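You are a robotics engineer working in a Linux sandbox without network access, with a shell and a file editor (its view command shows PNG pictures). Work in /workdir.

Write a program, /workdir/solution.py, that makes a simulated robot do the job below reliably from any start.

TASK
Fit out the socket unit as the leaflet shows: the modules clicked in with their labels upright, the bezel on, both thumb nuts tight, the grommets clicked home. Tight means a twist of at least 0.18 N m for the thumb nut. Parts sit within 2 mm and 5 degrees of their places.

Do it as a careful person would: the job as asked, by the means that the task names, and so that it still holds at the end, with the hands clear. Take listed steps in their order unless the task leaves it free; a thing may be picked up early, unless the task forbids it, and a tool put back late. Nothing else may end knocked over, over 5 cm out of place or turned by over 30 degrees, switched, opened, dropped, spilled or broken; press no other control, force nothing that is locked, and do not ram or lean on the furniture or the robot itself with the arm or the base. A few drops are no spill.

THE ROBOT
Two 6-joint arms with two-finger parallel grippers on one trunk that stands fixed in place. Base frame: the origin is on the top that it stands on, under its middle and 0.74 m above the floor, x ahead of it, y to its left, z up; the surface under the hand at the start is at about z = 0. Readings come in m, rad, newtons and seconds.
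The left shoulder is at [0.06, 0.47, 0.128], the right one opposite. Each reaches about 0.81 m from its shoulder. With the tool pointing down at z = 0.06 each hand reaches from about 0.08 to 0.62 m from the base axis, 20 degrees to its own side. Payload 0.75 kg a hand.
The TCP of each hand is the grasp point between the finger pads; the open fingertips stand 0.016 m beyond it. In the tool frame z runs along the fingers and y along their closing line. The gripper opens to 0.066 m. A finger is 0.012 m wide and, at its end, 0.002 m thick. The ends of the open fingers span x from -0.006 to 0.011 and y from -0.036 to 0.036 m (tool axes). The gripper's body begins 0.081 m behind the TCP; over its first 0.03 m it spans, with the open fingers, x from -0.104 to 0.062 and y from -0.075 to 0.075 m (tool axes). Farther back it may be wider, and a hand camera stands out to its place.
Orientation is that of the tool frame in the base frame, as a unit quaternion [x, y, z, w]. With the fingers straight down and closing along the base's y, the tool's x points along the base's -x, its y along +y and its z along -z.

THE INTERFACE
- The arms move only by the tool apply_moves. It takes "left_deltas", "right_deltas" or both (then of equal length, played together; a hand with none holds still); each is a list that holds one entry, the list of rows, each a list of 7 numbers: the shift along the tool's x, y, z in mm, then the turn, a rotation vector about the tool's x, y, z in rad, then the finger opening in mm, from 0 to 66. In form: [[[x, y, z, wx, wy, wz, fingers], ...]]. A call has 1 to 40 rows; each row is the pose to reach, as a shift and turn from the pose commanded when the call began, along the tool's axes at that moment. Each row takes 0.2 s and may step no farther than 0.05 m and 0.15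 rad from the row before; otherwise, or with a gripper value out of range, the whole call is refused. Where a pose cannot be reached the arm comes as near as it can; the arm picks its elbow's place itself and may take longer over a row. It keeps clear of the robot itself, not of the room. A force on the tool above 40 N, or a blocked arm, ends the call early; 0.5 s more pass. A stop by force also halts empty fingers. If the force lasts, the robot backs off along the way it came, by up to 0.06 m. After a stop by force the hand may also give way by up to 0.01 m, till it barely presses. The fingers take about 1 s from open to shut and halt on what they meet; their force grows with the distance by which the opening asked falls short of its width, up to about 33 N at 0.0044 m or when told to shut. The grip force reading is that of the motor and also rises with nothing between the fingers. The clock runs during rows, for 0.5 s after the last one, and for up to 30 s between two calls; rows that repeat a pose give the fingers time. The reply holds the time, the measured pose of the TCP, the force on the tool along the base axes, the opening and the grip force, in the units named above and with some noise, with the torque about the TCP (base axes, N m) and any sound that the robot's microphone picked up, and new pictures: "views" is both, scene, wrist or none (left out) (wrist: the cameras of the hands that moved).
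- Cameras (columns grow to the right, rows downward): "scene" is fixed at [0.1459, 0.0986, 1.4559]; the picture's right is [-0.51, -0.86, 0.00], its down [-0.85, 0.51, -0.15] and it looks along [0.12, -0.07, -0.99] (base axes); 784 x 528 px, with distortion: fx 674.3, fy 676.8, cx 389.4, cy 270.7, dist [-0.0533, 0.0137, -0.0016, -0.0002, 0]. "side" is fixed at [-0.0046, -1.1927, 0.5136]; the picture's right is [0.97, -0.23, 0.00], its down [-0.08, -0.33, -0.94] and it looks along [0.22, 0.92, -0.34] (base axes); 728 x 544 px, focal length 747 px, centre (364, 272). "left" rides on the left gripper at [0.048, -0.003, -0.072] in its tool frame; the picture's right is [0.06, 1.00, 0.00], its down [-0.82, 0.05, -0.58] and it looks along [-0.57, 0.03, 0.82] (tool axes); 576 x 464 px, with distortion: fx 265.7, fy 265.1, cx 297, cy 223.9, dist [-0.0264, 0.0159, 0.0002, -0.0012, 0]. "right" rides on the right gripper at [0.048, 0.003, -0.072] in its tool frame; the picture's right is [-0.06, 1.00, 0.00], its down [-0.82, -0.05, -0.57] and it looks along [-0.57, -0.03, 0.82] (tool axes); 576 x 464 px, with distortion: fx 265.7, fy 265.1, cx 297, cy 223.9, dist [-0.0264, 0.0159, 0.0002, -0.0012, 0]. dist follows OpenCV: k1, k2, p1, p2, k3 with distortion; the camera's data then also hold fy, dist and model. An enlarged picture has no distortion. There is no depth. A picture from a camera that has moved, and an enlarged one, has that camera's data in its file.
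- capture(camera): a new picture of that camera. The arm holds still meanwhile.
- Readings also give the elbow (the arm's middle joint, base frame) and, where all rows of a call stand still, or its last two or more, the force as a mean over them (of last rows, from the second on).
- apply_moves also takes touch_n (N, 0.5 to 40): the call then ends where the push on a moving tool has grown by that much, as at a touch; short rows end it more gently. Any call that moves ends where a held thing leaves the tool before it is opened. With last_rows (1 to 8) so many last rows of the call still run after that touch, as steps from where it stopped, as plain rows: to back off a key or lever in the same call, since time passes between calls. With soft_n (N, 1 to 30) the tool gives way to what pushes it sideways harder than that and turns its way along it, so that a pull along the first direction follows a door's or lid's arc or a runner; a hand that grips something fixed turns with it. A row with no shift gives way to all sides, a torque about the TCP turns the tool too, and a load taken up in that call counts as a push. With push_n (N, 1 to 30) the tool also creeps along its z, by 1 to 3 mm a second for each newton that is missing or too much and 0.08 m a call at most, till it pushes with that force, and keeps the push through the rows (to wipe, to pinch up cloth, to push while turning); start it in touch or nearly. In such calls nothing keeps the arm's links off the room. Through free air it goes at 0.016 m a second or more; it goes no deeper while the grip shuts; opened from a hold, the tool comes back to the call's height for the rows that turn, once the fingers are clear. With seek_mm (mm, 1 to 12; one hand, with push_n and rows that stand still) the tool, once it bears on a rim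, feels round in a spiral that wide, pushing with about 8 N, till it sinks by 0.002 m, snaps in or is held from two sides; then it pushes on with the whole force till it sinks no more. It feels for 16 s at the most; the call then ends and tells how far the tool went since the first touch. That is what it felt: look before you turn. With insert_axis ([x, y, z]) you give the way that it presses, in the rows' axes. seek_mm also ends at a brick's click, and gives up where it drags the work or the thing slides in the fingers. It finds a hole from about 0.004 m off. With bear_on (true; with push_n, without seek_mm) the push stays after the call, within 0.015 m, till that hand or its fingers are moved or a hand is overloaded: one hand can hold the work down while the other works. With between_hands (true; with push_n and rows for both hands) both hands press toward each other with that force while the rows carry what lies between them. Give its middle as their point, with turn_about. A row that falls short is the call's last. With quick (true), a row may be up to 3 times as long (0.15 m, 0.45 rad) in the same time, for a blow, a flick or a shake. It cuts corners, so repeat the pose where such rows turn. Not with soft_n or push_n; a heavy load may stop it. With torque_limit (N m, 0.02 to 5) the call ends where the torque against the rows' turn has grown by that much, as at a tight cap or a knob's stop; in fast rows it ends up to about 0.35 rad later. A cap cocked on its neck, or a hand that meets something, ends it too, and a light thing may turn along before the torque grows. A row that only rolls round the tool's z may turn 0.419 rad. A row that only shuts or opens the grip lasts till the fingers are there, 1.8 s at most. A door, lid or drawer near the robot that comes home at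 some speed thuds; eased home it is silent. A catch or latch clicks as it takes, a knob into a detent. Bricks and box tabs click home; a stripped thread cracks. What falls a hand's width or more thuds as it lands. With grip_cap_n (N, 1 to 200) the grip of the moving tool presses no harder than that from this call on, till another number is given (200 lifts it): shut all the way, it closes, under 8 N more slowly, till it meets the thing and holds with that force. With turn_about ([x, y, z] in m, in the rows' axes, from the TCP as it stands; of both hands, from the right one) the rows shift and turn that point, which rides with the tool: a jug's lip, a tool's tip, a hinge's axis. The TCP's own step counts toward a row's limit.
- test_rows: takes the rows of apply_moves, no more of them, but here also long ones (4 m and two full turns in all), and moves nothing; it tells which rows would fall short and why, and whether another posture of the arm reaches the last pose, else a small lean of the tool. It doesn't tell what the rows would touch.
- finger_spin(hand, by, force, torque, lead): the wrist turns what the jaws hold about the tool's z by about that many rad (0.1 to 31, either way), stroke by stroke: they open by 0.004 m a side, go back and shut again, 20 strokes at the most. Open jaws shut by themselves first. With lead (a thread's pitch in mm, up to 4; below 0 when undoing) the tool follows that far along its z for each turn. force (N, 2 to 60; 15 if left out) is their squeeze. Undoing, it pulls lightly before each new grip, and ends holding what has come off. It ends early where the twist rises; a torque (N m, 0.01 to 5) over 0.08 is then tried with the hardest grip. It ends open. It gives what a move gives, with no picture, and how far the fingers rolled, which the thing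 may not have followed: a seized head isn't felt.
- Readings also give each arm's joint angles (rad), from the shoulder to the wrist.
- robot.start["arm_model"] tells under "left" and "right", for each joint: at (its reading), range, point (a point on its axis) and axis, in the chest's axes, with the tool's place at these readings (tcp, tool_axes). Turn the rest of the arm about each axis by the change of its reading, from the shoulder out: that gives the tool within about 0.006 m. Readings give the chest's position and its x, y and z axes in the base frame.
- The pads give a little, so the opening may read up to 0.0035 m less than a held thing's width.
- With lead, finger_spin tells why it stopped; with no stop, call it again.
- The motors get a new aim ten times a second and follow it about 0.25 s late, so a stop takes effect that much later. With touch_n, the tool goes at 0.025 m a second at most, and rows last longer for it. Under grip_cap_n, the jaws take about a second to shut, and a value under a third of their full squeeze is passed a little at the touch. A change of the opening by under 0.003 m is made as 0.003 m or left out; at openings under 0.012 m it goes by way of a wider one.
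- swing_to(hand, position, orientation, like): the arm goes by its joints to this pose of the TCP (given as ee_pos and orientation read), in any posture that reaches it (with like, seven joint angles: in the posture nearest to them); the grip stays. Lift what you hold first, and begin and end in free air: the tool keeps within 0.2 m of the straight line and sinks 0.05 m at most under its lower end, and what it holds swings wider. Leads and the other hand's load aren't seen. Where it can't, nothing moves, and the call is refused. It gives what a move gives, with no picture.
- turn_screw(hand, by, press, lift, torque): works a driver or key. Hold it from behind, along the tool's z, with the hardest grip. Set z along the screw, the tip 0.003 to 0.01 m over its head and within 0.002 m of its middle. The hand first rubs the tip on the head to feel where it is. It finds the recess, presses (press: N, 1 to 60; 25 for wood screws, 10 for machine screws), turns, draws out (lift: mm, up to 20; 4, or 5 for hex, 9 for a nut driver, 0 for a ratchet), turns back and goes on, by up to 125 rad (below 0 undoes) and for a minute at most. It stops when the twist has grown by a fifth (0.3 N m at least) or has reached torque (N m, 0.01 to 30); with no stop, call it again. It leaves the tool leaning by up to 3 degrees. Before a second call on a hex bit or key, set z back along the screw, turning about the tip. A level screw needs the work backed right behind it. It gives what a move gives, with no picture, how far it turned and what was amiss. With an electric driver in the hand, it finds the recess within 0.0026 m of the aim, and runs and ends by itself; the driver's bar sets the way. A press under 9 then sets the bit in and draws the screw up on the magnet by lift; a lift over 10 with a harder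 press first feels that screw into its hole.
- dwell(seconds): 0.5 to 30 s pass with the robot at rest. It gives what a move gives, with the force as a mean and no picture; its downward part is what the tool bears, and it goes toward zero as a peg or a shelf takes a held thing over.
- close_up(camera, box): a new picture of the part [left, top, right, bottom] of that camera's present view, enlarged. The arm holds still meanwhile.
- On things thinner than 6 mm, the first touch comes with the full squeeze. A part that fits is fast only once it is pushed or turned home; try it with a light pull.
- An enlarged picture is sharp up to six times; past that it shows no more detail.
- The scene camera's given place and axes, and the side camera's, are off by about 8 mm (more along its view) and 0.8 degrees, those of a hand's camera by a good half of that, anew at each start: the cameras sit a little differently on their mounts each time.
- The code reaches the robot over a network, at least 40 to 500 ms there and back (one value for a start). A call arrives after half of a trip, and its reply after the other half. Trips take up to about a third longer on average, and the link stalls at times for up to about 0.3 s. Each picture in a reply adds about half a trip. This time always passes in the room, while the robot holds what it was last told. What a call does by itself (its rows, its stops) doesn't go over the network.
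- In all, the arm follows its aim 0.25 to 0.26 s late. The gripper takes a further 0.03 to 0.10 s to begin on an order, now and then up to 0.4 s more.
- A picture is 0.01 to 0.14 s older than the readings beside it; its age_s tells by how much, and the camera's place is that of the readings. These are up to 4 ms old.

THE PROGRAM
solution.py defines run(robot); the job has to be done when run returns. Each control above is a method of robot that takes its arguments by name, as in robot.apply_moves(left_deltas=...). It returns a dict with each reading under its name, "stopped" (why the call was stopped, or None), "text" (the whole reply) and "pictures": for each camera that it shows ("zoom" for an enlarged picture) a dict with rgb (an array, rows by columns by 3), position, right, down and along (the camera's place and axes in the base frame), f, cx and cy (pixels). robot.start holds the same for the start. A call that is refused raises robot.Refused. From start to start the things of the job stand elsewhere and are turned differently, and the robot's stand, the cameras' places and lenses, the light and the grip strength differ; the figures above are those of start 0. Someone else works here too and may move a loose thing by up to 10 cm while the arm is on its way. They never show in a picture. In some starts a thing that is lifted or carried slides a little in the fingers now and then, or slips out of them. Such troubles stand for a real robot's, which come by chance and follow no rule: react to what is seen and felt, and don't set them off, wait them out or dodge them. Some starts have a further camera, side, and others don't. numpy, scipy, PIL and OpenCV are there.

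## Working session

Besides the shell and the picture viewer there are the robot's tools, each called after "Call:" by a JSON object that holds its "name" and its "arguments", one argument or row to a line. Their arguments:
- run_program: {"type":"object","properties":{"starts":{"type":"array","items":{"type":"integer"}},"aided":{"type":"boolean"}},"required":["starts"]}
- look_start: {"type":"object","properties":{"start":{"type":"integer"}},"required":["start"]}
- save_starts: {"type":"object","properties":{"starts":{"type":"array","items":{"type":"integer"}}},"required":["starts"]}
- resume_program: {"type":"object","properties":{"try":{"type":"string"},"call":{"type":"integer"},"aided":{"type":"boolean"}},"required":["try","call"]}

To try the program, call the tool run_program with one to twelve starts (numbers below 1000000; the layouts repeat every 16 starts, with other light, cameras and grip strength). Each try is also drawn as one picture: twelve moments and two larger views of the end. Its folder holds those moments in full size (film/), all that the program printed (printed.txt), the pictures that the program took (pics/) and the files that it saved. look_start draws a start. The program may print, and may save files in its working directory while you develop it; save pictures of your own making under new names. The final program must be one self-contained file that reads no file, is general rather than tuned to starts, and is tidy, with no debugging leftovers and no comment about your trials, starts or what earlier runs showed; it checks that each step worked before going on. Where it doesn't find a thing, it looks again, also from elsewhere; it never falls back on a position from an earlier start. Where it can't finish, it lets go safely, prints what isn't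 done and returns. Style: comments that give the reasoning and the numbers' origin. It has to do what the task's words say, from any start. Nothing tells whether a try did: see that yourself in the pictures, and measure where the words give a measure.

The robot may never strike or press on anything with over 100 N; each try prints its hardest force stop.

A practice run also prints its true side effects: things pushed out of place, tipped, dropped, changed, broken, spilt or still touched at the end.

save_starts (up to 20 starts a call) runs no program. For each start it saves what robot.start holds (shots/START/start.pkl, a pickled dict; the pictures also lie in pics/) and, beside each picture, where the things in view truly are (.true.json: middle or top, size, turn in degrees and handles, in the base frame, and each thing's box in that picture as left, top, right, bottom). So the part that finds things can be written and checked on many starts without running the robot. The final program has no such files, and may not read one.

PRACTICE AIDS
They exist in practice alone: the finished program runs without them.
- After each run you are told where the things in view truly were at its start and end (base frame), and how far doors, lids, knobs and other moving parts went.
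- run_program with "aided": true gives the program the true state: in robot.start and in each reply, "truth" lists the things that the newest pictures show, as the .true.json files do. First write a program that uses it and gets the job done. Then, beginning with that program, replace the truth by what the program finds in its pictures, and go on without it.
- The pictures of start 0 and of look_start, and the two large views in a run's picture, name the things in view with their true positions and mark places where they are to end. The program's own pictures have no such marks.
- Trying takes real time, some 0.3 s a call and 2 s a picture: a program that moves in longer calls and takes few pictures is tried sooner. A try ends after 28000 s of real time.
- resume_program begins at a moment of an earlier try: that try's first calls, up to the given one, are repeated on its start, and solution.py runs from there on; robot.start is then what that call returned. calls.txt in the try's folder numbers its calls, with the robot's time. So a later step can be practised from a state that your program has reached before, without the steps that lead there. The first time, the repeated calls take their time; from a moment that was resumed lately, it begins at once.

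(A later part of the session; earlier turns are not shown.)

View /workdir/runs/049_start117/film.png

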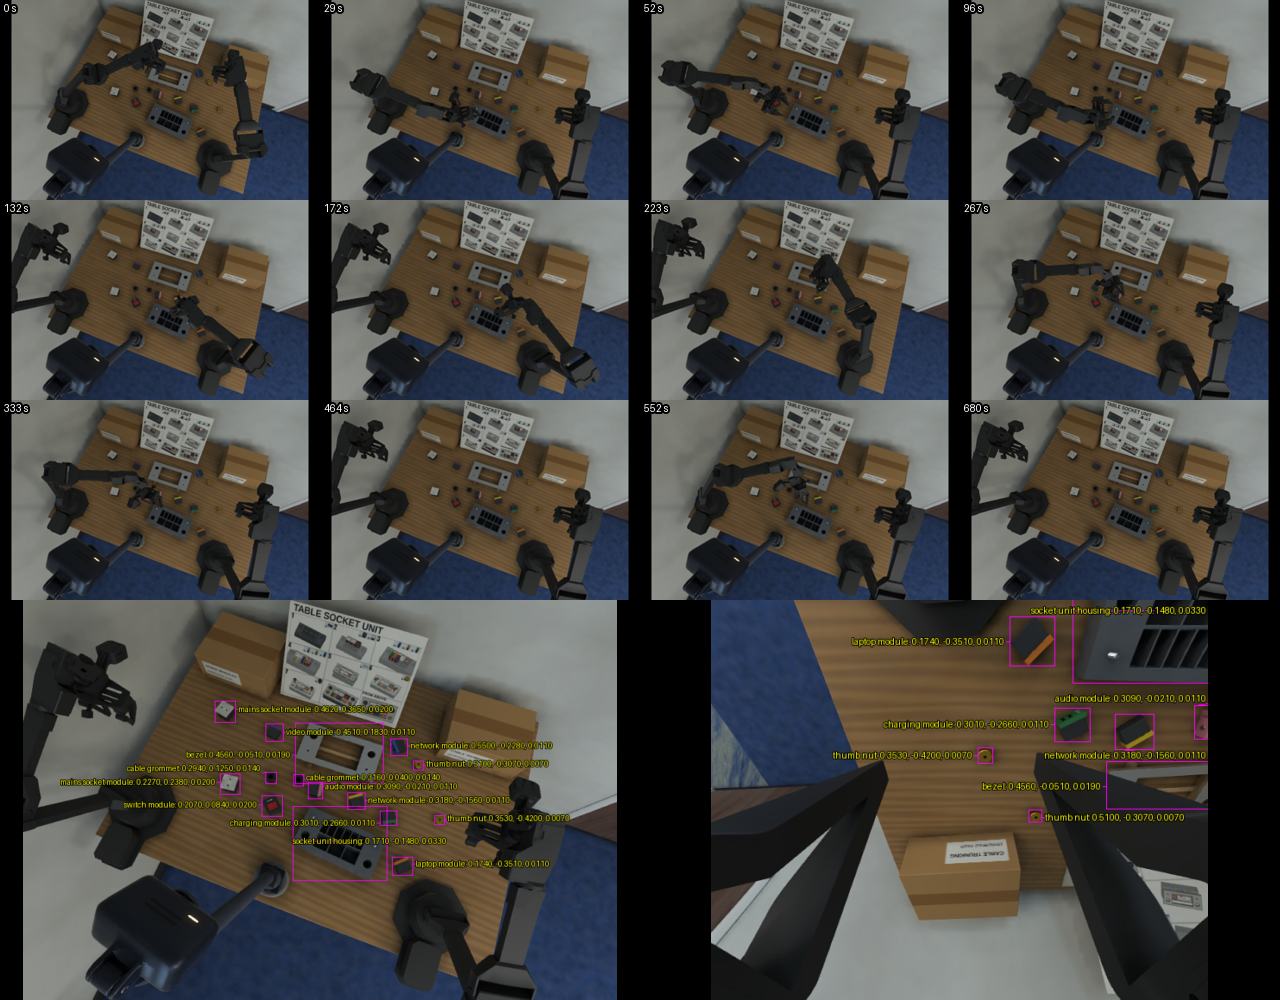

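```bash
cd /workdir && cat src/c_kin.py src/d_arm.py src/f_cal.py
```

```text
# ---------------------------------------------------------------- the arms' kinematics

def about(axis, angle):
    """Rotation matrices about the x, y or z axis (0, 1, 2), for one angle or many."""
    c, s = np.cos(angle), np.sin(angle)
    R = np.zeros(np.shape(angle) + (3, 3))
    i, j = (axis + 1) % 3, (axis + 2) % 3
    R[..., axis, axis] = 1
    R[..., i, i], R[..., i, j], R[..., j, i], R[..., j, j] = c, -s, s, c
    return R


class Chain:
    """The six turning joints of an arm: waist, shoulder, elbow, forearm roll, wrist bend, wrist roll.

    Both arms are alike but for the sense in which three joints are read. The links' lengths are
    those between the joint axes of robot.start["arm_model"].
    """
    UPPER = np.array([0.06, 0.0, 0.3])      # shoulder to elbow, with the shoulder at 0
    FORE, HAND = 0.3, 0.2                   # elbow to wrist, wrist to TCP
    TOOL = about(1, np.pi / 2)              # the tool's z runs along the hand's link

    def __init__(self, model, chest):
        joints = [0, 1, 3, 4, 5, 6]
        self.sense = np.where([1, 0, 0, 1, 0, 1], np.sign(model["axis"][0][2]), 1.0)
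        self.limits = np.sort(np.array(model["range"])[joints] * self.sense[:, None], axis=1)
        self.shoulder = np.array(model["point"][1]) + np.round(chest, 3)

    def forward(self, q):
        """The tool's pose, and a point and the direction of each joint's axis."""
        waist = about(2, q[..., 0])
        upper = waist @ about(1, q[..., 1])
        fore = upper @ about(1, q[..., 2] - np.pi / 2)
        rolled = fore @ about(0, q[..., 3])
        bent = rolled @ about(1, q[..., 4])
        elbow = self.shoulder + upper @ self.UPPER
        wrist = elbow + self.FORE * fore[..., 0]
        T = np.zeros(q.shape[:-1] + (4, 4))
        T[..., :3, :3] = bent @ about(0, q[..., 5]) @ self.TOOL
        T[..., :3, 3], T[..., 3, 3] = wrist + self.HAND * bent[..., 0], 1
        shoulder = np.broadcast_to(self.shoulder, elbow.shape)
        points = np.stack([shoulder, shoulder, elbow, wrist, wrist, wrist], axis=-2)
        axes = np.stack([waist[..., 2], waist[..., 1], upper[..., 1],
                         fore[..., 0], rolled[..., 1], bent[..., 0]], axis=-2)
        return T, points, axes

    def pose(self, q):
        return self.forward(q)[0]

    def heel(self, q):
        """The y of the upper arm's bend, which swings out behind the shoulder when the hand is near its base."""
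        return self.shoulder[1] + self.UPPER[2] * np.sin(q[..., 1]) * np.sin(q[..., 0])

    def inverse(self, T):
        """Joint angles for one pose or many, elbow up and wrist bent down; out of reach, stretched."""
        R = T[..., :3, :3] @ self.TOOL.T
        wrist = T[..., :3, 3] - self.HAND * R[..., 0] - self.shoulder
        upper, span = norm(self.UPPER), norm(wrist)
        kink = np.arctan2(self.UPPER[0], self.UPPER[2])

        def corner(a, b, c):
            return np.arccos(np.clip((a * a + b * b - c * c) / (2 * a * b), -1, 1))

        waist = np.arctan2(wrist[..., 1], wrist[..., 0])
        shoulder = np.arccos(wrist[..., 2] / span) - corner(upper, span, self.FORE) - kink
        elbow = np.pi - corner(upper, self.FORE, span) + kink
        M = np.swapaxes(about(2, waist) @ about(1, shoulder + elbow - np.pi / 2), -1, -2) @ R
        return np.stack([waist, shoulder, elbow, np.arctan2(M[..., 1, 0], -M[..., 2, 0]),
                         np.arccos(np.clip(M[..., 0, 0], -1, 1)),
                         np.arctan2(M[..., 0, 1], M[..., 0, 2])], axis=-1)


def way_between(start, goal):
    """Joint angles on the straight way between two postures, in steps that one row can take."""
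    span = np.abs(goal - start)
    count = int(np.ceil(max(span @ (0.6, 0.6, 0.45, 0.2, 0.2, 0) / 0.04, span.sum() / 0.115, 1)))
    return start + (goal - start) * np.linspace(0, 1, count + 1)[1:, None]


def least_squares(residual, count, rounds=4):
    """Gauss-Newton from zero; residuals beyond three standard deviations count less and less."""
    x = np.zeros(count)
    for k in range(rounds):
        r = residual(x)
        if k < 2:
            J = np.stack([(residual(x + step) - r) / 1e-6 for step in 1e-6 * np.eye(count)], axis=1)
        weight = 1 / (1 + (r / 3) ** 2) if k > 1 else np.ones(len(r))
        x -= np.linalg.solve(J.T @ (J * weight[:, None]), J.T @ (weight * r))
    return x


# ---------------------------------------------------------------- moving an arm

TIPS = np.array([3, 0, 16]) * MM        # the point between the fingertips, in the tool frame
WIDE = 66 * MM                          # the gripper's full opening
# Behind the fingers (tool frame, mm): their rail, the camera, the bracket opposite it, the wrist.
HAND_BODY = [slab(48, 150, -115, -80), slab(32, 40, -110, -62, 46), slab(96, 48, -155, -90, -68),
             drum(80, -230, -110, sides=8)]


def finger_prisms(opening):
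    """The two wedge-shaped fingers in the tool frame."""
    finger = np.vstack([slab(55, 24, -62, -44, 2, 15), slab(12, 3, 16, 16, 3, 1.5)[:4]]) + Y * opening / 2
    return [finger, finger * (1, -1, 1)]


class Mishap(Exception):
    """A step didn't go as planned; the part in hand has to be seen to afresh."""


class Arm(Camera):
    """One arm: where its tool truly is, and moves that allow for its sag and friction.

    The true joint angles are the read ones plus offsets, which calibrate() finds. A joint comes to
    rest at aim + sag - band when it was moving up, and at aim + sag + band when it was moving down.
    """
    STIFFNESS = np.array([43, 265, 227, 35, 50, 10])        # N m a radian, from the readings under load

    def __init__(self, robot, name):
        super().__init__(robot, name)
        self.chain = Chain(robot.start["arm_model"][name], robot.start["chest position"])
        self.offsets = np.zeros(6)
        self.learnt = np.zeros((2, 6))          # what is to be added to the usual sag and band
        self.clicks = 0                         # how many have been heard during its moves
        self.read(robot.start)
        self.mount = self.given_mount = inv(self.pose) @ given_pose(self.first)       # the camera in the tool frame
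        self.aim, self.asked = self.q, WIDE
        self.adrift = True                      # whether the commanded pose is known only roughly
        self.load = self.grasp = self.hold = None       # what it holds, how, and its pose in the tool frame

    def read(self, reply):
        T = shift(np.array(reply[self.name + "_ee_pos"], float))
        T[:3, :3] = Rotation.from_quat(reply[self.name + "_orientation"]).as_matrix()
        self.q = self.chain.inverse(T)
        self.opening = reply[self.name + "_gripper_width"]
        self.force = np.array(reply[self.name + "_contact_force"], float)
        self.twist = -T[:3, 2] @ reply[self.name + "_moment"]       # what resists a clockwise roll
        self.reply, self.clicks = reply, self.clicks + ("snap" in reply["text"])

    @property
    def pose(self):
        return self.chain.pose(self.q + self.offsets)

    def joints(self, T):
        return (self.chain.inverse(T) - self.offsets + np.pi) % (2 * np.pi) - np.pi

    def play(self, q):
        """Sag and band (rad); both grow with the lever that the arm's weight has about each joint."""
        T, points, axes = self.chain.forward(q)
        weights = np.array([[0, 0, 0], [.35, .35, .3], [0, .6, .4], [0, 0, 1], [0, 0, 1], [0, 0, 0]])
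        lever = np.cross(weights @ [points[2], points[4], T[:3, 3]] - points, axes)[:, 2]
        sag = lever * (0, 50, 42, 33, 20, 0)        # mrad, as fitted to where the joints come to rest
        band = (2.5, 4.5, 3, 3, 3.5, 3.5) + np.abs(lever) * (0, 25, 20, 10, 0, 0)
        return np.array([sag, band]) / 1000 + self.learnt

    def learn(self, sense):
        """After a move through free air, the joints that moved tell their sag and their friction."""
        sag, band = self.play(self.q)
        miss = (self.q - (self.aim + sag - sense * band)) * np.abs(sense)
        learnt = self.learnt + (0.35 * miss, -0.2 * miss * sense)
        self.learnt = np.clip(learnt, [[-0.012], [-0.003]], [[0.012], [0.005]])

    def send(self, aims, opening=None, **options):
        """Command these joint angles one after another, in as many rows and calls as that takes."""
        self.asked = self.asked if opening is None else opening
        stops = [self.aim, *aims]
        aims = np.vstack([way_between(a, b) for a, b in zip(stops, stops[1:])])
        for batch in np.array_split(aims, np.ceil(len(aims) / 24)):     # 24 rows turn by less than half a turn
            steps = inv(self.chain.pose(self.aim)) @ self.chain.pose(batch)
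            self.play_rows([(*step[:3, 3] / MM, *rotvec(step)) for step in steps], batch[-1], **options)

    def play_rows(self, rows, aim, **options):
        rows = [[float(v) for v in (*row, self.asked / MM)] for row in rows]
        self.note(self.robot.apply_moves(**{self.name + "_deltas": [rows]}, **options), aim)

    def note(self, reply, aim):
        """Take in the reply to a move. After a stop, the robot holds the arm where it has got to."""
        self.read(reply)
        self.aim = aim
        if reply["stopped"]:
            self.lose_aim()
            raise Mishap(f"the {self.name} arm was stopped: {reply['stopped']}")

    def lose_aim(self):
        self.aim, self.adrift = self.q - self.play(self.q)[0], True

    def roll(self, angle, **options):
        """Turn the wrist alone to that angle, in the long rows that are allowed for this."""
        by = angle - self.aim[5]
        angles = np.linspace(0, by, 2 + int(abs(by) / 0.41))[1:]
        self.play_rows([(0, 0, 0, 0, 0, a) for a in angles], np.r_[self.aim[:5], angle], **options)

    def seek(self):
        """Let the robot feel round for a hole under the load; the height tells whether it found one."""
        with contextlib.suppress(Mishap):
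            self.grip(0, rows=2, push_n=6, seek_mm=4, insert_axis=(-self.chain.pose(self.aim)[2, :3]).tolist())
        self.swing(self.q)      # the search may have left the commanded pose a centimetre to the side

    def follow(self, goals, free=True, **options):
        """Lead the joints through these angles; each is aimed past its goal by its friction."""
        last, aims, sense = self.q, [], np.zeros(6)
        for goal in goals:
            moves = np.abs(goal - last) > 0.7e-3
            sense = np.where(moves, np.sign(goal - last), sense)
            last = np.where(moves, goal, last)
            sag, band = self.play(goal)
            aims.append(goal - sag + sense * band)
        self.send(aims, **options)
        if free and not self.adrift:
            # Sag and friction explain up to 0.02 rad. Near its own body the robot silently cuts a move short.
            if np.abs(self.q - goals[-1]).max() > 0.03:
                self.lose_aim()
                raise Mishap(f"the {self.name} arm fell short of its goal")
            self.learn(sense)

    def allows(self, T, opening):
        """Whether the robot lets the tool go to T; it keeps the hand some 30 mm from the arm's own base."""
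        if norm((T[:3, 3] - self.chain.shoulder)[:2]) > 0.27:
            return True
        rows, spin = [], np.zeros(3)
        for step in inv(self.chain.pose(self.aim)) @ self.chain.pose(np.linspace(self.aim, self.joints(T), 20)):
            vector = rotvec(step)       # past half a turn, the long way round keeps the rows in step
            spin = min(vector, vector * (1 - 2 * np.pi / (norm(vector) + 1e-9)), key=lambda v: norm(v - spin))
            rows.append([float(v) for v in (*step[:3, 3] / MM, *spin, min(opening, WIDE) / MM)])
        short = re.search(r"fall short: row ([\d, ]+)", self.robot.test_rows(**{self.name + "_deltas": [rows]})["text"])
        return not short or str(len(rows)) not in short.group(1)

    def line(self, T, step=30 * MM, **options):
        """A straight move of the tool."""
        start = self.pose
        way = gap(start, T)
        count = int(np.ceil(max(norm(way[:3]) / step, norm(way[3:]) / (3.3 * step), 1)))
        goals = np.array([self.joints(nudge(start, way * (k + 1) / count)) for k in range(count)])
        low, high = self.chain.limits.T
        if np.abs(np.diff([self.q, *goals], axis=0)).max() > 1 or (np.clip(goals[-1], low, high) != goals[-1]).any():
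            raise Mishap(f"the {self.name} arm's joints don't allow that move")
        self.follow(goals, **options)

    def settle(self, T, within):
        """Correct until it is that close to its place.

        The joints step by 1.5 mrad, which is up to 0.8 mm for the large ones. So the last bit is
        left to the wrist, whose short lever gives fine steps for a tilt too slight to matter.
        """
        for _ in range(6):
            if self.miss(T) < within:
                break
            goal = self.joints(T)
            if self.miss(T) < 2 * MM and abs(gap(self.pose, T)[2]) < 1.5 * MM:
                _, points, axes = self.chain.forward(self.q + self.offsets)
                corners = carry(self.pose, self.corners())
                levers = np.stack([(np.cross(axes[k], corners - points[k]) * (1, 1, 0.2)).ravel() for k in (3, 4, 5)])
                goal = self.q + np.r_[0, 0, 0, np.linalg.lstsq(levers.T, self.misses(T).ravel(), rcond=None)[0]]
            self.follow([goal])
        return self.miss(T)

    def bear(self, T, force):
        """Push the fingertips straight down with some newtons, the tool being held up at about T.

        A deeper aim alone would also bend the wrist, whose side force jams a part in its hole.
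        """
        q = self.joints(T)
        _, points, axes = self.chain.forward(q + self.offsets)
        bend = force * np.cross(carry(T, TIPS) - points, axes)[:, 2] / self.STIFFNESS
        sag, band = self.play(q)
        aim = q - sag + bend + band * np.tanh(bend / band)
        self.send(np.linspace(self.aim, aim, 6)[1:])

    def burden(self):
        """The solids of what it holds."""
        return placed(self.pose @ self.hold, self.load.shape.solids) if self.load else []

    def corners(self):
        """The corners of the load, or else round the fingertips, in the tool frame."""
        return carry(self.hold, self.load.shape.corners) if self.load else cube(TIPS, 0.012)

    def misses(self, T):
        """How far each of them is from where it would be with the tool at T; height matters less."""
        return (carry(T, self.corners()) - carry(self.pose, self.corners())) * (1, 1, 0.2)

    def miss(self, T):
        return norm(self.misses(T)).max()

    def swing(self, q):
        """A long move by the joints; it also makes the commanded pose known again after a stop."""
        sense = np.sign(q - self.q) * (np.abs(q - self.q) > 0.02)
        sag, band = self.play(q)
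        aim = q - sag + sense * band
        T = self.chain.pose(aim)
        self.note(self.robot.swing_to(hand=self.name, position=T[:3, 3].tolist(),
                                      orientation=Rotation.from_matrix(T[:3, :3]).as_quat().tolist(),
                                      like=np.insert(aim * self.chain.sense, 2, 0.0).tolist()), aim)
        self.adrift = False

    def grip(self, opening, rows=1, **options):
        """Set the fingers' opening (m) with the arm at rest."""
        self.send([self.aim] * rows, min(opening, WIDE), **options)

    def holds(self):
        """Whether the shut fingers stand as far apart as the load is wide; the pads give by up to 3.5 mm."""
        return -5 * MM < self.opening - self.grasp.width < 2.5 * MM

    def frame(self, q=None):
        """What the whole picture would take in, now or from another posture, past the open fingers."""
        T = self.pose if q is None else self.chain.pose(q + self.offsets)
        return View(self.first, T @ self.mount, placed(T, map(planes_of, finger_prisms(WIDE))))

    def view(self, picture):
        """A picture of this hand's camera, placed by the calibrated arm."""
        fingers = placed(self.pose, map(planes_of, finger_prisms(self.opening)))
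        view = View(picture, self.pose @ self.mount, fingers, self.gains)
        view.q = self.q
        return view

    def look(self, points=None):
        """The arm creeps on by some 0.4 mm after a move has ended, so it is let rest and read anew."""
        self.read(self.robot.dwell(seconds=0.5))
        return super().look(points)

    def shadow(self):
        """Solids that hold the whole arm with room to spare, for what it may hide."""
        T, joints, _ = self.chain.forward(self.q + self.offsets)
        links = [np.vstack([cube(joints[k], 0.06), cube(joints[k + 1], 0.06)]) for k in (1, 2)]
        hand = carry(T, np.vstack([*HAND_BODY, *finger_prisms(0.07)]) * (1.15, 1.15, 1))
        return [planes_of(corners) for corners in (*links, hand)]


# ---------------------------------------------------------------- room to move

# The robot's own stand, measured in its pictures: the foot and the leaning pole, and the arms' bases.
STAND = ([drum(102, 0, 38), drum(74, 0, 95, -8)]
         + [drum(46, 0, z + 40, -0.36 * (z - 50), sides=12) for z in range(90, 500, 20)]
         + [prism for y in (-470, 470)
            for prism in (drum(205, 0, 20, 60, y), drum(135, 0, 85, 60, y), drum(110, 0, 180, 60, y))])
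STAND_SOLIDS = [planes_of(prism) for prism in STAND]


class Relief:
    """How high a point has to be, over each millimetre of the table, to keep clear of all obstacles."""
    MARGINS = (2, 3, 7, 12, 24)     # mm: at a pinch; for fingertips, fingers, the hand's body; with room to spare
    CORNER, SIZE = np.array([-400, -800]), (1300, 1600)

    def __init__(self, prisms, left, right):
        self.wall = left - 0.02     # for the middle of an upper arm
        self.maps = np.empty((len(self.MARGINS), *self.SIZE), np.int16)
        prisms = sorted((p / MM for p in prisms), key=lambda p: p[:, 2].max())
        for heights, margin in zip(self.maps, self.MARGINS):
            heights[:] = min(margin, 9)
            for prism in prisms:
                foot = cv2.convexHull(np.round(prism[:, :2] - self.CORNER)[:, ::-1].astype(np.int32))
                top = int(prism[:, 2].max()) + margin
                cv2.fillConvexPoly(heights, foot, top)
                cv2.polylines(heights, [foot], True, top, 2 * margin)
        self.maps[:, :, :int(right / MM) - self.CORNER[1]] = 2000
        self.maps[:, :, int(left / MM) - self.CORNER[1]:] = 2000

    def heights(self, x, y, ranks):
        """All in millimetres; ranks tell which of the margins to keep."""
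        row, column = (np.clip(v - corner + 0.5, 0, size - 1).astype(np.int32)
                       for v, corner, size in zip((x, y), self.CORNER, self.SIZE))
        return self.maps[ranks, row, column]

    def spare(self, poses, points, ranks):
        """For each pose, the least height (m) to spare under points that ride with it."""
        world = (np.float32(poses[:, :3, :3] / MM) @ np.float32(points.T)) + np.float32(poses[:, :3, 3:] / MM)
        return (world[:, 2] - self.heights(world[:, 0], world[:, 1], ranks)).min(axis=1) * MM

    def drape(self, points):
        """Points over the table, each lifted by the height of what stands under it."""
        heights = self.heights(points[..., 0] / MM, points[..., 1] / MM, 0) - self.MARGINS[0]
        return points + heights[..., None] * Z * MM


@functools.cache
def hand_points(opening):
    """Points all over the hand (opening in mm), and which of the margins each has to keep."""
    fingers = []
    for prism in finger_prisms(opening * MM):
        base, tip = prism[4:8], prism[8:]
        for share in (0, 0.08, 0.18, 0.3, 0.45, 0.6, 0.8, 1):
            ring = tip + (base - tip) * share
            fingers += [*ring, *(ring + np.roll(ring, 1, axis=0)) / 2]
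    body = np.vstack([outline(prism, 18 * MM) for prism in HAND_BODY[:3]] + [HAND_BODY[3]])
    body = body[(body[:, 2] > -0.1) | (np.abs(body[:, 0]) > 0.03) | (np.abs(body[:, 1]) > 0.07)]
    points = np.vstack([fingers, body])
    return points, 1 + np.digitize(-points[:, 2], (0.0, 0.055))


def reachable(arm, q, relief):
    """Whether joint angles keep clear of the limits, of the wall, of a stretched elbow and of a straight wrist."""
    low, high = arm.chain.limits.T
    return (((q > low + 0.05) & (q < high - 0.05)).all(axis=-1) & (arm.chain.heel(q) < relief.wall)
            & (q[..., 2] > 0.5) & (q[..., 2] < 2.98) & (q[..., 4] > 0.3) & (np.abs(q[..., 3]) < 2.0))


# ---------------------------------------------------------------- calibration

# What the robot's description leads one to expect of six joint offsets and of the camera's mount.
USUAL_ERRORS = np.array([.02, .007, .007, .05, .04, .06, .004, .004, .006, .007, .007, .007])


def lookouts(arm, target, relief, count, steepness):
    """Of so many random postures whose camera looks at a point, those that the arm can take."""
    poses = []
    for _ in range(count):
        R = turn(np.r_[RANDOM.normal(0, 0.35, 2), 0]) @ turn(Z * RANDOM.uniform(-np.pi, np.pi)) @ DOWN
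        # The fingers hide the picture's lower part, so the point is put above its middle.
        sight = np.array([RANDOM.uniform(-0.35, -0.1), RANDOM.uniform(-0.3, 0.3), 1]) * RANDOM.uniform(0.2, 0.27)
        if -(R[:3, :3] @ sight)[2] > steepness * norm(sight):
            poses.append(shift(target - R[:3, :3] @ (arm.mount[:3, 3] + sight)) @ R)
    poses = np.array(poses)
    q = arm.joints(poses)
    roomy = relief.spare(poses, hand_points(66)[0], -1) > 0.02
    return q[reachable(arm, q, relief) & (np.abs(q[:, 3]) < 1.3) & roomy]


def viewpoints(arm, housing, relief, count):
    """Postures from which pictures of the housing tell the most about the arm's errors."""
    q = lookouts(arm, housing[:3, 3], relief, 2500, 0.82)       # from lower down, bevels falsify its edges
    T, points, axes = arm.chain.forward(q)
    # How the housing seems to move with each error, in units of what a picture resolves.
    eye, axes_of_tool = (T @ arm.mount)[:, None, :3, 3], np.swapaxes(T[:, :3, :3], 1, 2)
    effects = np.concatenate([np.concatenate(pair, axis=2) for pair in (
        (np.cross(axes, housing[:3, 3] - points), axes), (axes_of_tool, 0 * axes_of_tool),
        (np.cross(axes_of_tool, housing[:3, 3] - eye), axes_of_tool))], axis=1)
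    own = np.tile(0.03 * np.eye(6)[[0, 1, 5]], (len(q), 1, 1))      # its place and heading are unknown too
    effects = np.concatenate([effects * USUAL_ERRORS[:, None], own], axis=1)
    effects /= (4e-4, 4e-4, 6e-4, 5e-3, 5e-3, 2e-3)
    gains, known, chosen = effects @ np.swapaxes(effects, 1, 2), np.eye(15), []
    for _ in range(count):
        worth = np.linalg.slogdet(known + gains)[1]
        worth[chosen] = 0
        chosen.append(int(worth.argmax()))
        known = known + gains[chosen[-1]]
    return sorted(q[chosen], key=lambda joints: joints[5])


def sight_housing(view, shape, housing, sure):
    """The housing in a hand's picture; before any calibration it may seem 50 mm and 8 degrees off."""
    turns, radius = ((-2, 0, 2), 0.025) if sure else (np.arange(-12, 13, 2), 0.07)
    found = search(view, shape, [housing @ turn(Z * a * DEG) for a in turns], radius, scale=700)
    fits = []
    for _, T in found[:1 if sure else 3]:
        # The bays' edges lie close together, so the coarse rounds start from several distances.
        for depth in (0,) if sure else (-0.012, 0, 0.012):
            start = shift(depth * view.pose[:3, 2]) @ T
            fits.append(refine([view], shape, start, doubt([10] * 3, [4] * 3),
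                               widths=np.array([4, 3, 2, 1.2, 0.6, 0.3, 0.2]) * MM))
    return max(fits, key=lambda fit: fit.support, default=Fit(housing))


def solve_calibration(sightings, housing):
    """Joint offsets and camera mounts under which all sightings agree on one level housing.

    sightings holds, for each arm, a list of views with the housing's fit in the camera's frame.
    Gives the housing's pose, and for each arm how badly each sighting agrees (1 is usual).
    """
    arms = [arm for arm in sightings if sightings[arm]]
    floor = doubt([0.3] * 3, [0.12] * 3)
    weights = {arm: np.array([np.linalg.cholesky(np.linalg.inv(np.linalg.inv(fit.information) + floor)).T
                              for _, fit in sightings[arm]]) for arm in arms}

    def unpack(x):
        return nudge(housing, np.r_[x[:2], 0, 0, 0, x[2]]), x[3:].reshape(-1, 12)

    def misses(arm, error, pose):
        q = np.array([view.q for view, _ in sightings[arm]])
        seen = np.array([fit.pose for _, fit in sightings[arm]])
        found = arm.chain.pose(q + error[:6]) @ nudge(arm.given_mount, error[6:]) @ seen
        turns = Rotation.from_matrix(found[:, :3, :3] @ pose[:3, :3].T).as_rotvec()
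        return np.einsum("nij,nj->ni", weights[arm], np.c_[found[:, :3, 3] - pose[:3, 3], turns])

    def residual(x):
        pose, errors = unpack(x)
        return np.concatenate([x[:3] / (0.02, 0.02, 0.03), (errors / USUAL_ERRORS).ravel(),
                               *(misses(arm, error, pose).ravel() for arm, error in zip(arms, errors))])

    pose, errors = unpack(least_squares(residual, 3 + 12 * len(arms), rounds=6))
    for arm, error in zip(arms, errors):
        arm.offsets, arm.mount = error[:6], nudge(arm.given_mount, error[6:])
    return pose, {arm: norm(misses(arm, error, pose)) / np.sqrt(6) for arm, error in zip(arms, errors)}
```

```bash
cd /workdir && cat src/g_bench.py src/h_plan.py
```

```text
# ---------------------------------------------------------------- finding things

LOW = 14 * MM       # about the height of a loose part's middle
NEAR = 0.6          # the hands' cameras see things from nearer than this, the scene camera from farther
SCORE = operator.itemgetter(0)
TABLE = np.stack(np.meshgrid(np.arange(-0.1, 0.68, 0.004), np.arange(-0.68, 0.68, 0.004), [LOW],
                             indexing="ij"), axis=-1)[:, :, 0]
ENDS = 0.545, -0.545        # between these y there is always room, for the arms' own bases reach that far
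SURE = 0.53         # a fit's rating is above 0.6 on the thing itself, and below 0.4 on others


def likely_places(view, kind, ground, others):
    """Places on a grid that stand out by the kind's colour, the likeliest first."""
    colours = sample(view.rgb, view.project(ground))
    share, wood = (colour_map(colours, name) * (view.margin(ground) > 0) for name in (kind.colour, "wood"))
    # What is on the table has wood round it, unless it lies on one of the low things there.
    backing = np.maximum(2 * cv2.blur(wood, (25, 25)), ground[..., 2] > 0.02) * (ground[..., 2] < 0.09)
    response = (cv2.blur(share, (5, 5)) - cv2.blur(share, (21, 21))) * np.minimum(backing, 1)
    places = []
    for _ in range(60):
        row, column = np.unravel_index(response.argmax(), response.shape)
        if response[row, column] < 0.08 or len(places) == 5:
            break
        clear = view.clear(ground[row, column][None], [*view.blockers, *others], -5 * MM)[0]
        places += [ground[row, column]] if clear else []
        cv2.circle(response, (int(column), int(row)), 8 if clear else 4, 0, -1)
    return places


def fit_near(view, thing, poses, radius, others, tries=3):
    """The best fit of a thing near one of these poses: its rating and its pose."""
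    shape = thing.shape
    size = norm(shape.corners - shape.middle).max()
    middle = carry(poses[0], shape.middle)
    scale, small, near = np.clip(60 / size, 600, 1800), size < 0.05, view.depth(middle) < NEAR
    alone = small and middle[2] < 0.04
    others = [planes for planes in others if view.hides(planes, middle, size + radius)]
    found = [T for _, T in search(view, shape, poses, radius, others, scale, alone)[:tries]]
    # Edges that lie close together can be mixed up, so narrower rounds from other distances follow.
    starts = [(T, 2) for T in found] + [(shift(depth * MM * view.pose[:3, 2]) @ T, 1)
                                        for T in found[:1] for depth in (0, -3, 3)]
    best = (0.0, poses[0])
    for k, (T, width) in enumerate(starts):
        if k >= len(found) and not 0.35 < best[0] < 0.75:
            break
        if near and thing.kind.askew(T):
            fit = refine([view], shape, T, doubt([8] * 3, [15] * 3), None, others, np.geomspace(2 * width, 0.2, 9) * MM)
        else:
            # It rests on the table, so only a camera's errors make it seem tilted or at another height.
            # From afar, the size of a small thing tells next to nothing about its height.
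            tilt, rise = 0.2 if small else 0.6, 0.2 if small and not near else 3
            fit = refine([view], shape, T, doubt([5, 5, rise], [tilt, tilt, 5]), thing.kind.rested(T), others,
                         np.geomspace(width, 0.2, 5) * MM)
        best = max(best, (rating(view, shape, fit, others, scale, alone), fit.pose), key=SCORE)
    return best


def fit_lying(view, thing, place, others):
    """A part near a place of the grid, in any of its ways to rest or, seen from close by, askew."""
    kind, best = thing.kind, (0.0, None)
    for rest in kind.rests if place[2] < 0.02 else ():
        poses = [shift(*place[:2], 0) @ T for T in kind.headings(rest, 10)]
        best = max(best, fit_near(view, thing, poses, 0.028, others), key=SCORE)
    if best[0] < 0.68 and view.depth(place) < NEAR:
        # With so many poses to choose from, a wrong one fits better too.
        score, pose = fit_near(view, thing, [shift(place - Z * LOW) @ T for T in kind.tumbled()], 0.02, others, 8)
        if abs(carry(pose, thing.shape.middle)[2] - place[2]) < 0.03:
            best = max(best, (score - 0.08, pose), key=SCORE)
    return best


def swivelled(thing, pose, angles):
    """A pose turned by each of some angles (degrees) about the upright through the thing's middle."""
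    middle = carry(pose, thing.shape.middle)
    return [shift(middle) @ turn(Z * a * DEG) @ shift(-middle) @ pose for a in angles]


def fit_anywhere(view, thing, middle, radius):
    """A large thing, looked for at all headings within a radius of a point."""
    shape, places, found = thing.shape, np.array([(*middle, 0)]), []
    if view.pose[2, 3] < NEAR:      # from close by its looks change with its place, so it goes square by square
        places, radius = TABLE[::20, ::20].reshape(-1, 3), 0.05
        places = places[view.open_to(places) & (view.depth(places) < NEAR)]
    for x, y, _ in places:
        poses = [shift(x, y, 0) @ T for T in thing.kind.headings(thing.kind.rests[0], 5)]
        poses = [T for T in poses if view.shows(shape, T, shape.points).mean() > 0.3]
        found += search(view, shape, poses, radius, scale=300) if poses else []
    return max((fit_near(view, thing, swivelled(thing, T, (0, -3, 3)), 0.025, ())
                for _, T in sorted(found, key=SCORE)[-4:]), key=SCORE, default=(0.0, None))


class Bench:
    """What is known of the table, and the moves and looks that keep it up to date."""

    def __init__(self, robot):
        self.robot = robot
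        self.scene = Camera(robot, "scene")
        self.arms = [Arm(robot, "left"), Arm(robot, "right")]
        self.housing = Thing("housing", HOUSING)
        self.parts = parts_list()
        self.bezel = next(part for part in self.parts if part.kind is BEZEL)
        self.scenery, self.ends = [], ENDS

    def loose(self):
        """The things that lie on the table by themselves."""
        held = [arm.load for arm in self.arms]
        return [self.housing] + [part for part in self.parts if part.lift is None and part not in held]

    def missing(self):
        return [thing for thing in self.loose() if thing.pose is None]

    def found(self, but=None):
        return [thing for thing in self.loose() + self.scenery if thing.pose is not None and thing is not but]

    def solids(self, but=None):
        return [planes for thing in self.found(but) for planes in thing.solids()]

    def assembly(self, but=None):
        """The shape of the housing with all that has been put into it; a loose part's edges aren't to be trusted."""
        shape = HOUSING.shape
        for part in self.parts:
            if part.lift is not None and part is not but:
                covers = part is self.bezel
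                shape = shape.joined(part.shape, raised(part.seat, part.lift), part.fitted or covers, covers)
        return shape

    def relief(self, but=None):
        prisms = [carry(thing.pose, prism) for thing in self.found(but) for prism in thing.shape.prisms]
        # A wall stands 50 mm past the table's left end, which is 0.19 m from a carton's middle.
        ys = [thing.middle()[1] + side * (0.22 if thing.kind is CARTON else 0.1)
              for thing in self.found() for side in (-1, 1)]
        self.ends = max([*self.ends, *ys]), min([*self.ends, *ys])
        return Relief(STAND + prisms, *self.ends)

    def way_out(self, part):
        """The shift that takes a part out from under the fitted bezel, which juts out by up to 6 mm."""
        corners = carry(inv(self.housing.pose) @ part.pose, part.shape.corners)
        under = BEZEL.shape.corners.max(axis=0)[:2] + 2 * MM - np.abs(corners[:, :2]).min(axis=0)
        if self.bezel.lift is None or corners[:, 2].mean() > 0 or under.min() < 0:
            return np.eye(4)
        return shift(self.housing.pose[:3, under.argmin()] * np.sign(corners[0, under.argmin()]) * 6 * MM)

    # ------------------------------------------------------------ travel

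    def travel(self, arm, T):
        """Take the tool to T by the lowest of several ways that clears everything, load included."""
        for other in self.arms:
            if other is not arm:
                self.park(other)
        self.route(arm, arm.joints(T))

    def route(self, arm, goal):
        if arm.adrift:
            arm.swing(arm.q)
        relief = self.relief()
        points, ranks = hand_points(round(max(arm.opening, arm.asked) / MM))
        if arm.load:
            load = carry(arm.hold, np.vstack([outline(prism, 12 * MM) for prism in arm.load.shape.prisms]))
            points, ranks = np.vstack([points, load]), np.r_[ranks, np.full(len(load), 2)]

        def lifted(q, height):
            T = raised(arm.chain.pose(q + arm.offsets), height)
            for _ in range(12):         # higher up the reach is shorter, so draw in till it is enough
                if reachable(arm, arm.joints(T), relief):
                    return arm.joints(T)
                T[:2, 3] += (hub[:2, 3] - T[:2, 3]) * 0.15
            return q

        def upright(q):
            return q + min(q[1] + 0.15, 0) * np.array([0, -1, 1, 0, 0, 0])

        hub = shift(0.3, 0.5 * arm.chain.shoulder[1], 0.22) @ DOWN
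        plain = [[lifted(arm.q, h), lifted(goal, h)] for h in (0.03, 0.06, 0.1, 0.16)]
        # An upper arm that leans back is straightened before the waist swings it towards the wall.
        straight = [[a, upright(a), upright(b), b] for a, b in plain]
        # A turn of the wrist that sweeps too near something is made over the middle of the arm's own side.
        by_hub = [[*way[:2], *(np.r_[arm.joints(hub)[:5], q[5]] for q in way[1:3]), *way[2:]] for way in straight[1:]]
        best = None
        for way in [[], *plain, *straight, *by_hub]:
            stops = [arm.q, *way, goal]
            legs = [way_between(a, b) for a, b in zip(stops, stops[1:])]
            path = np.vstack(legs)
            poses = arm.chain.pose(np.stack([(np.vstack([arm.q, path[:-1]]) + path) / 2, path], axis=1) + arm.offsets)
            # Near its ends and straight above them a way may be tight; between, it has to keep wide margins.
            ends = np.minimum(norm(path - arm.q), norm(path - goal)) < 0.12
            between = ~ends
            if way:
                ends[-len(legs[-1]):], between[-len(legs[-1]):] = True, False
                ends[:len(legs[0]) - 1] = between[:len(legs[0])] = False       # nothing is safer than going up
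            spare = min(relief.spare(poses[chosen].reshape(-1, 4, 4), points, margins).min(initial=1)
                        for chosen, margins in ((ends, 0), (between, ranks + 1)))
            past_wall = arm.chain.heel(path).max() - max(relief.wall, arm.chain.heel(arm.q) + 0.003)
            spare = min(spare, -0.01 - past_wall) if past_wall > 0 else spare
            if best is None or spare > best[0]:
                best = (spare, path)
            if spare > 0.008:
                break
        if best[0] < -0.02:
            raise Mishap(f"the {arm.name} arm has no clear way")
        arm.follow(best[1])

    def parking(self, arm):
        """High over its own base, an arm hides little and is out of the other one's way."""
        return arm.joints(shift(0.21, 0.96 * arm.chain.shoulder[1], 0.33) @ DOWN)

    def park(self, arm):
        if norm(arm.q - self.parking(arm)) > 0.2:
            self.route(arm, self.parking(arm))

    # ------------------------------------------------------------ looking

    def overview(self, points=None):
        view = self.scene.look(points)
        view.blockers = [planes for arm in self.arms for planes in arm.shadow()]
        return view

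    def spot(self, thing, wide, look, ground=TABLE):
        """Look for a thing in a wide view, and check the likeliest places in enlarged ones."""
        others = self.solids(thing)
        if thing.kind in (HOUSING, BEZEL):
            score, pose = fit_anywhere(wide, thing, (0.28, 0.0), 0.38)
            if score > SURE - 0.05:
                score, pose = fit_near(look(thing.around(0.02, pose)), thing, [pose], 0.01, others)
            thing.pose = pose if score > SURE else None
            if thing.pose is not None and thing is self.bezel and self.housing.pose is not None:
                # From afar its height can't be told; if it has fallen onto the housing, it lies on the caps.
                if norm(gap(self.housing.pose, pose)[:2]) < 0.09:
                    sight = wide.pose[:3, 3] - pose[:3, 3]
                    thing.pose = shift(sight * (HOUSING_TOP + 2 * CAP - pose[2, 3]) / sight[2]) @ pose
            return
        best, solids = SURE, others + STAND_SOLIDS
        for place in likely_places(wide, thing.kind, ground, solids):
            score, pose = fit_lying(look(cube(place, 0.045)), thing, place, others)
            if score > best and thing.has_room(pose, solids, sure=score > 0.7):
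                best, thing.pose = score, pose
            if best > 0.62:
                return

    def look_at(self, target, worth):
        """Bring a hand's camera to the best of some postures that face a point; worth rates a View."""
        relief = self.relief()
        options = [(arm, q) for arm in self.arms if not arm.load for q in lookouts(arm, target, relief, 300, 0.6)[:15]]
        if not options:
            raise Mishap("no hand can look there")
        arm, q = max(options, key=lambda option: worth(option[0].frame(option[1])))
        arm.asked = WIDE
        self.travel(arm, arm.chain.pose(q + arm.offsets))
        return arm

    def second_look(self, thing, eye):
        """What only looks like the thing from one side doesn't seem to be at the same place from another."""
        others, points = self.solids(thing), carry(thing.pose, thing.shape.points)
        arm = self.look_at(thing.middle(), lambda view: view.open_to(points, others).mean()
                           + 4 * min(norm(view.pose[:3, 3] - eye), 0.12))
        score, pose = fit_near(arm.look(thing.around(0.015)), thing, [thing.pose], 0.008, others)
        return score > SURE + 0.03 and norm(gap(thing.pose, pose)[:3]) < 12 * MM

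    def hunt(self, thing):
        """Look with the hands' cameras: first round where it was last, and where the scene camera can't see."""
        solids, ground = self.solids() + STAND_SOLIDS, self.relief().drape(TABLE)
        points = ground[::3, ::3].reshape(-1, 3)
        points = points[(points[:, 2] < 0.09) & (points[:, 0] > -0.03)]
        shades = solids + [planes for arm in self.arms for planes in arm.shadow()]
        hidden = ~self.scene.frame().clear(points, shades, -12 * MM)
        if thing.last is None:
            hopes = 0.03 + hidden
        else:
            hopes = (0.3 + hidden) / (1 + (norm((points - thing.last)[:, :2]) / 0.07) ** 3)
        for _ in range(16):
            target = points[hopes.argmax()]
            near = np.flatnonzero(norm(points - target) < 0.16)
            with contextlib.suppress(Mishap):
                arm = self.look_at(target, lambda view: hopes[near] @ view.open_to(points[near], solids))
                hopes[near[arm.frame().open_to(points[near], solids)]] *= 0.15
                self.spot(thing, arm.look(), arm.look, ground)
                if thing.pose is not None and self.second_look(thing, arm.frame().pose[:3, 3]):
                    return
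            hopes[norm(points - target) < 0.02] *= 0.3
            thing.pose = None

    def watch(self):
        """Look from above for all things whose places aren't known."""
        wide = self.overview()
        # Large things come first and dark ones last, when the modules' dark bodies are accounted for.
        for thing in sorted(self.missing(), key=lambda t: (t.kind not in (HOUSING, BEZEL), t.kind.colour == "dark")):
            self.spot(thing, wide, self.overview)
            thing.watched = thing.pose is not None

    def find(self, needed):
        """Look for what is missing; for what is needed, also under the parked arms, and then from close by."""
        if self.missing():
            for arm in self.arms:
                self.park(arm)
            self.watch()
        for arm in self.arms:
            if set(needed) & set(self.missing()):
                self.travel(arm, shift(0.15, 0.33 * arm.chain.shoulder[1], 0.22) @ DOWN)
                self.watch()
        for thing in self.missing():
            if thing in needed:
                self.hunt(thing)

    def undisturbed(self):
        """Whether all that the scene camera can see is still in its place; what isn't counts as lost."""
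        wide, calm = self.overview(), True
        for thing in self.loose():
            if not thing.watched:
                continue
            shape, others = thing.shape, self.solids(thing)
            around = carry(thing.pose, (shape.points - shape.middle) * 1.3 + shape.middle)
            if wide.open_to(around).mean() < 0.9:
                continue
            if fit_near(wide, thing, [thing.pose], 0.012, others)[0] < SURE:
                view = self.overview(thing.around(0.02))
                if fit_near(view, thing, swivelled(thing, thing.pose, (0, -5, 5)), 0.012, others)[0] < SURE - 0.05:
                    thing.lose()
                    calm = False
        return calm

    # ------------------------------------------------------------ getting ready

    def survey(self):
        """Find the housing and what stands round the work, calibrate on the housing, find the parts."""
        for arm in self.arms:
            arm.swing(self.parking(arm))
        self.find_housing()
        self.calibrate()
        # The scene camera's error is what makes the housing seem to be elsewhere.
        view = self.overview(self.housing.around(0.04))
        lever = np.eye(6)
        lever[:3, 3:] = np.cross(np.eye(3), self.housing.pose[:3, 3] - view.pose[:3, 3]).T
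        _, pose = fit_near(view, self.housing, swivelled(self.housing, self.housing.pose, (0, -2, 2)), 0.04, ())
        seen = refine([view], HOUSING.shape, pose, lever @ doubt([8, 8, 12], [0.6] * 3) @ lever.T, self.housing.pose)
        self.scene.fix = self.housing.pose @ inv(seen.pose) @ self.scene.fix
        self.map_scenery(self.overview())
        self.housing.watched = True
        self.find(self.parts)
        if self.bezel.pose is not None:
            self.scenery.append(Thing("bezel rest", REST))
            self.scenery[-1].pose = level(self.bezel.pose, 14 * MM)

    def find_housing(self):
        """Look from above and, failing that, with each hand's camera from high over the table's middle."""
        wide, self.housing.pose = self.overview(), None
        self.map_scenery(wide)
        self.spot(self.housing, wide, self.overview)
        for arm in self.arms:
            if self.housing.pose is None:
                self.travel(arm, shift(0.18, 0.2 * arm.chain.shoulder[1], 0.27) @ DOWN)
                self.spot(self.housing, arm.look(), arm.look)
                self.park(arm)
        if self.housing.pose is None:
            raise Mishap("the housing wasn't found")

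    def map_scenery(self, wide):
        """The leaflet and the two cartons along the table's far side."""
        self.scenery, self.ends = [], ENDS
        for kind, middle in ((LEAFLET, (0.62, 0.0)), (CARTON, (0.62, 0.4)), (CARTON, (0.62, -0.4))):
            thing = Thing("scenery", kind)
            score, thing.pose = fit_anywhere(wide, thing, middle, 0.25)
            self.scenery += [thing] if score > 0.45 else []

    def calibrate(self):
        """The hands truly lie up to 7 degrees from where they are read; the housing serves as a gauge."""
        sightings = {arm: [] for arm in self.arms}
        shape, housing = HOUSING.shape, level(self.housing.pose, HOUSING_TOP)

        def sight(view, sure):
            fit = sight_housing(view, shape, housing, sure)
            fit.pose = inv(view.pose) @ fit.pose
            return [(view, fit)] if fit.support > 0.45 else []

        for arm in self.arms:
            for q in viewpoints(arm, housing, self.relief(), 9):
                sure = len(sightings[arm]) > 1
                with contextlib.suppress(Mishap):       # a picture from near there does as well
                    self.travel(arm, arm.chain.pose(q + arm.offsets))
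                sightings[arm] += sight(arm.look(carry(housing, shape.corners * 1.1) if sure else None), sure)
                if sightings[arm]:
                    housing, _ = solve_calibration(sightings, housing)
            self.park(arm)
        # The first pictures were read with poor knowledge, so all are read again, and odd ones left out.
        for arm in self.arms:
            views, sightings[arm] = [view for view, _ in sightings[arm]], []
            for view in views:
                view.pose = arm.chain.pose(view.q + arm.offsets) @ arm.mount
                view.blockers = placed(view.pose @ inv(arm.mount), map(planes_of, finger_prisms(arm.opening)))
                sightings[arm] += sight(view, True)
        housing, misses = solve_calibration(sightings, housing)
        for arm in misses:
            sightings[arm] = [sighting for sighting, miss in zip(sightings[arm], misses[arm]) if miss < 2.5]
        P('   calibration', *misses.values())
        self.housing.pose, _ = solve_calibration(sightings, housing)
        if min(map(len, sightings.values())) < 4:       # two pictures would only just fix a hand's twelve errors
            raise Mishap("too few pictures of the housing agree")


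# ---------------------------------------------------------------- which hand, which grasp, by which way

HOVER = 55 * MM             # over a grasp, so that the fingertips and their load pass over all loose parts
GAPE = 14 * MM              # how much wider than a part the fingers open round it
REGRASP = 3.0               # the cost of setting a part down to take it anew; an awkward grasp costs 1 to 2
TIGHT = 8.0                 # the cost of a pose that doesn't keep the usual margins


def awkwardness(arm, relief, tools, opening):
    """A cost for each of some poses of the tool: infinite where the arm can't come down to it."""
    q = arm.joints(tools)
    costs = np.full(len(tools), np.inf)
    able = np.flatnonzero(reachable(arm, q, relief) & reachable(arm, arm.joints(raised(tools, HOVER)), relief))
    points, ranks = hand_points(round(min(opening, WIDE) / MM))
    for chunk in np.array_split(able, 1 + len(able) // 500):
        chunk = chunk[relief.spare(tools[chunk], points, 0) > 0]
        spare = relief.spare(tools[chunk], points, ranks)
        cramped = relief.spare(tools[chunk], points, ranks + 1) < np.minimum(spare, 0.01) - 0.014
        _, _, elbow, forearm, bend, roll = q[chunk].T
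        costs[chunk] = (0.6 * (1 + tools[chunk, 2, 2]) + 0.8 * cramped + np.clip(0.5 - spare / 0.008, 0, 0.5)
                        + TIGHT * (spare < 0)
                        + 0.15 * forearm ** 2 + 0.02 * roll ** 2 + 2 * np.maximum(np.abs(roll) - 2.7, 0)
                        + 2 * np.maximum(0.9 - elbow, 0) + 2 * np.maximum(elbow - 2.7, 0)
                        + 2 * np.maximum(0.6 - bend, 0))
    return costs


class Plan:
    """The cheapest way to bring a part to its seat, if need be by free spots where it is taken anew.

    A module that lies on its side has to be stood up in that way, and a part that the housing's
    nearer arm can't reach is passed on. Tables of costs run over poses, arms and grasps.
    """

    def __init__(self, bench, part):
        self.arms, self.part, self.kind = bench.arms, part, part.kind
        self.relief, self.housing, self.out = bench.relief(but=part), bench.housing.pose, bench.way_out(part)

    def costs(self, poses, grasps, same, gape=GAPE, slant=0.2):
        """The table of costs, and for each entry which of the turns in `same` gives it."""
        tools = np.array(poses)[:, None, None] @ np.array(same)[:, None] @ np.array([g.pose for g in grasps])
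        # The fingers close level, and the hand comes from at least 25 degrees above the table.
        fair = (np.abs(tools[..., 2, 1]) < slant) & (tools[..., 2, 2] < -0.42)
        widths = np.array([g.width for g in grasps])
        table = np.full((len(self.arms), *fair.shape), np.inf)
        for (arm, costs), width in itertools.product(zip(self.arms, table), set(widths)):
            chosen = fair & (widths == width)
            if chosen.any():
                costs[chosen] = awkwardness(arm, self.relief, tools[chosen], width + gape)
        table += [grasp.cost for grasp in grasps]
        return np.swapaxes(table.min(axis=2), 0, 1), np.swapaxes(table.argmin(axis=2), 0, 1)

    def seats(self):
        """While its face hasn't been read, a part may as well be the other way round."""
        same = self.kind.same
        return same if self.part.known or len(same) > 1 else [np.eye(4), turn(Z * np.pi)]

    def finishing(self, grasps):
        """The cost of fitting it from each grasp; it is let go before the fingers meet its neighbours."""
        lift = min(18 * MM, self.kind.entry - 5 * MM)
        costs, which = self.costs([raised(self.housing @ self.part.seat, lift)], grasps, self.seats(), 8 * MM)
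        lean = np.abs([g.lean for g in grasps])
        return np.where(lean > (0 if self.kind is NUT else 32), np.inf, costs[0] + lean / 25), which[0]

    def spots(self, rests):
        """Poses on the table with free room round them; the bezel is only ever put back where it was."""
        if self.kind is BEZEL:
            return []
        size = norm((self.part.shape.corners - self.part.shape.middle)[:, :2]).max()
        places = np.array([shift(x, y, 0.01) for x in np.arange(0.1, 0.52, 0.05) for y in np.arange(-0.4, 0.41, 0.05)])
        disc = np.vstack([drum(2 * size / MM * share, 0, 0)[:24] for share in (0.3, 0.6, 0.8, 1)])
        bases = np.min([norm(places[:, :2, 3] - arm.chain.shoulder[:2]) for arm in self.arms], axis=0)
        places = places[(self.relief.spare(places, disc, -1) > 0) & (bases > 0.24)]
        return [raised(place, -0.01) @ turn(Z * angle * DEG) @ rest for place in places for rest in rests
                for angle in range(0, 1 if self.kind.period == 1 and abs(rest[2, 2]) > 0.9 else 360, 30)]

    def outlooks(self):
        """Ever fuller answers to what is left to pay from each grasp and from each spot."""
        held = self.finishing(self.kind.grasps)[0]
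        yield held, [], np.zeros(0)
        for rests in (self.kind.rests[:1], self.kind.rests):
            spots = self.spots(rests)
            if spots:
                costs = self.costs(spots, self.kind.grasps, self.kind.same)[0]
                # The arms are best known near the housing, and the way on from there is short.
                costs += 1.5 * norm(np.array(spots)[:, :2, 3] - self.housing[:2, 3])[:, None, None]
                for _ in range(3):
                    lying = REGRASP + (costs + held).min(axis=(1, 2))
                    held = np.minimum(held, (costs + lying[:, None, None]).min(axis=0))
                yield held, spots, lying

    def taking(self):
        """The arm, the grasp, and the tool's pose in the part's frame, with which to take the part, or None."""
        pose, grasps = self.out @ self.kind.settled(self.part.pose), self.kind.grasps
        slant = 0.75 if self.kind.askew(pose) else 0.3
        costs, which = (table[0] for table in self.costs([pose], grasps, self.kind.same, GAPE, slant))
        for (held, _, _), good in zip(self.outlooks(), (REGRASP, 2 * REGRASP, 1e3)):
            total = costs + held + [[self.part.tried[arm, grasp] for grasp in grasps] for arm in self.arms]
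            for a, g in zip(*np.unravel_index(np.argsort(total, axis=None)[:40], total.shape)):
                way = self.kind.same[which[a, g]] @ grasps[g].pose
                if total[a, g] < good and self.arms[a].allows(raised(pose @ way, -3 * MM), grasps[g].width + GAPE):
                    return self.arms[a], grasps[g], way
        return None

    def bringing(self, arm):
        """Where the arm is to bring what it holds: a turn of its seat, or else None and a spot.

        Where nothing else will do, the spot is the one from which it was taken.
        """
        grasp, a = copy.copy(arm.grasp), self.arms.index(arm)
        grasp.pose = inv(arm.hold)
        direct, which = (table[a, 0] for table in self.finishing([grasp]))
        direct = direct if self.part.known else np.inf
        for _, spots, lying in self.outlooks() if direct > REGRASP else ():
            if spots:
                # The hold as seen may be some millimetres deeper than the one planned.
                above = raised(np.array(spots), 4 * MM)
                costs, turns = (table[:, a, 0] for table in self.costs(above, [grasp], self.kind.same))
                k = (costs + lying).argmin()
                if costs[k] + lying[k] < direct:
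                    return None, spots[k] @ self.kind.same[turns[k]]
                if direct < np.inf:
                    break
        return (self.kind.same[which], None) if direct < np.inf else (None, self.part.pose)
```

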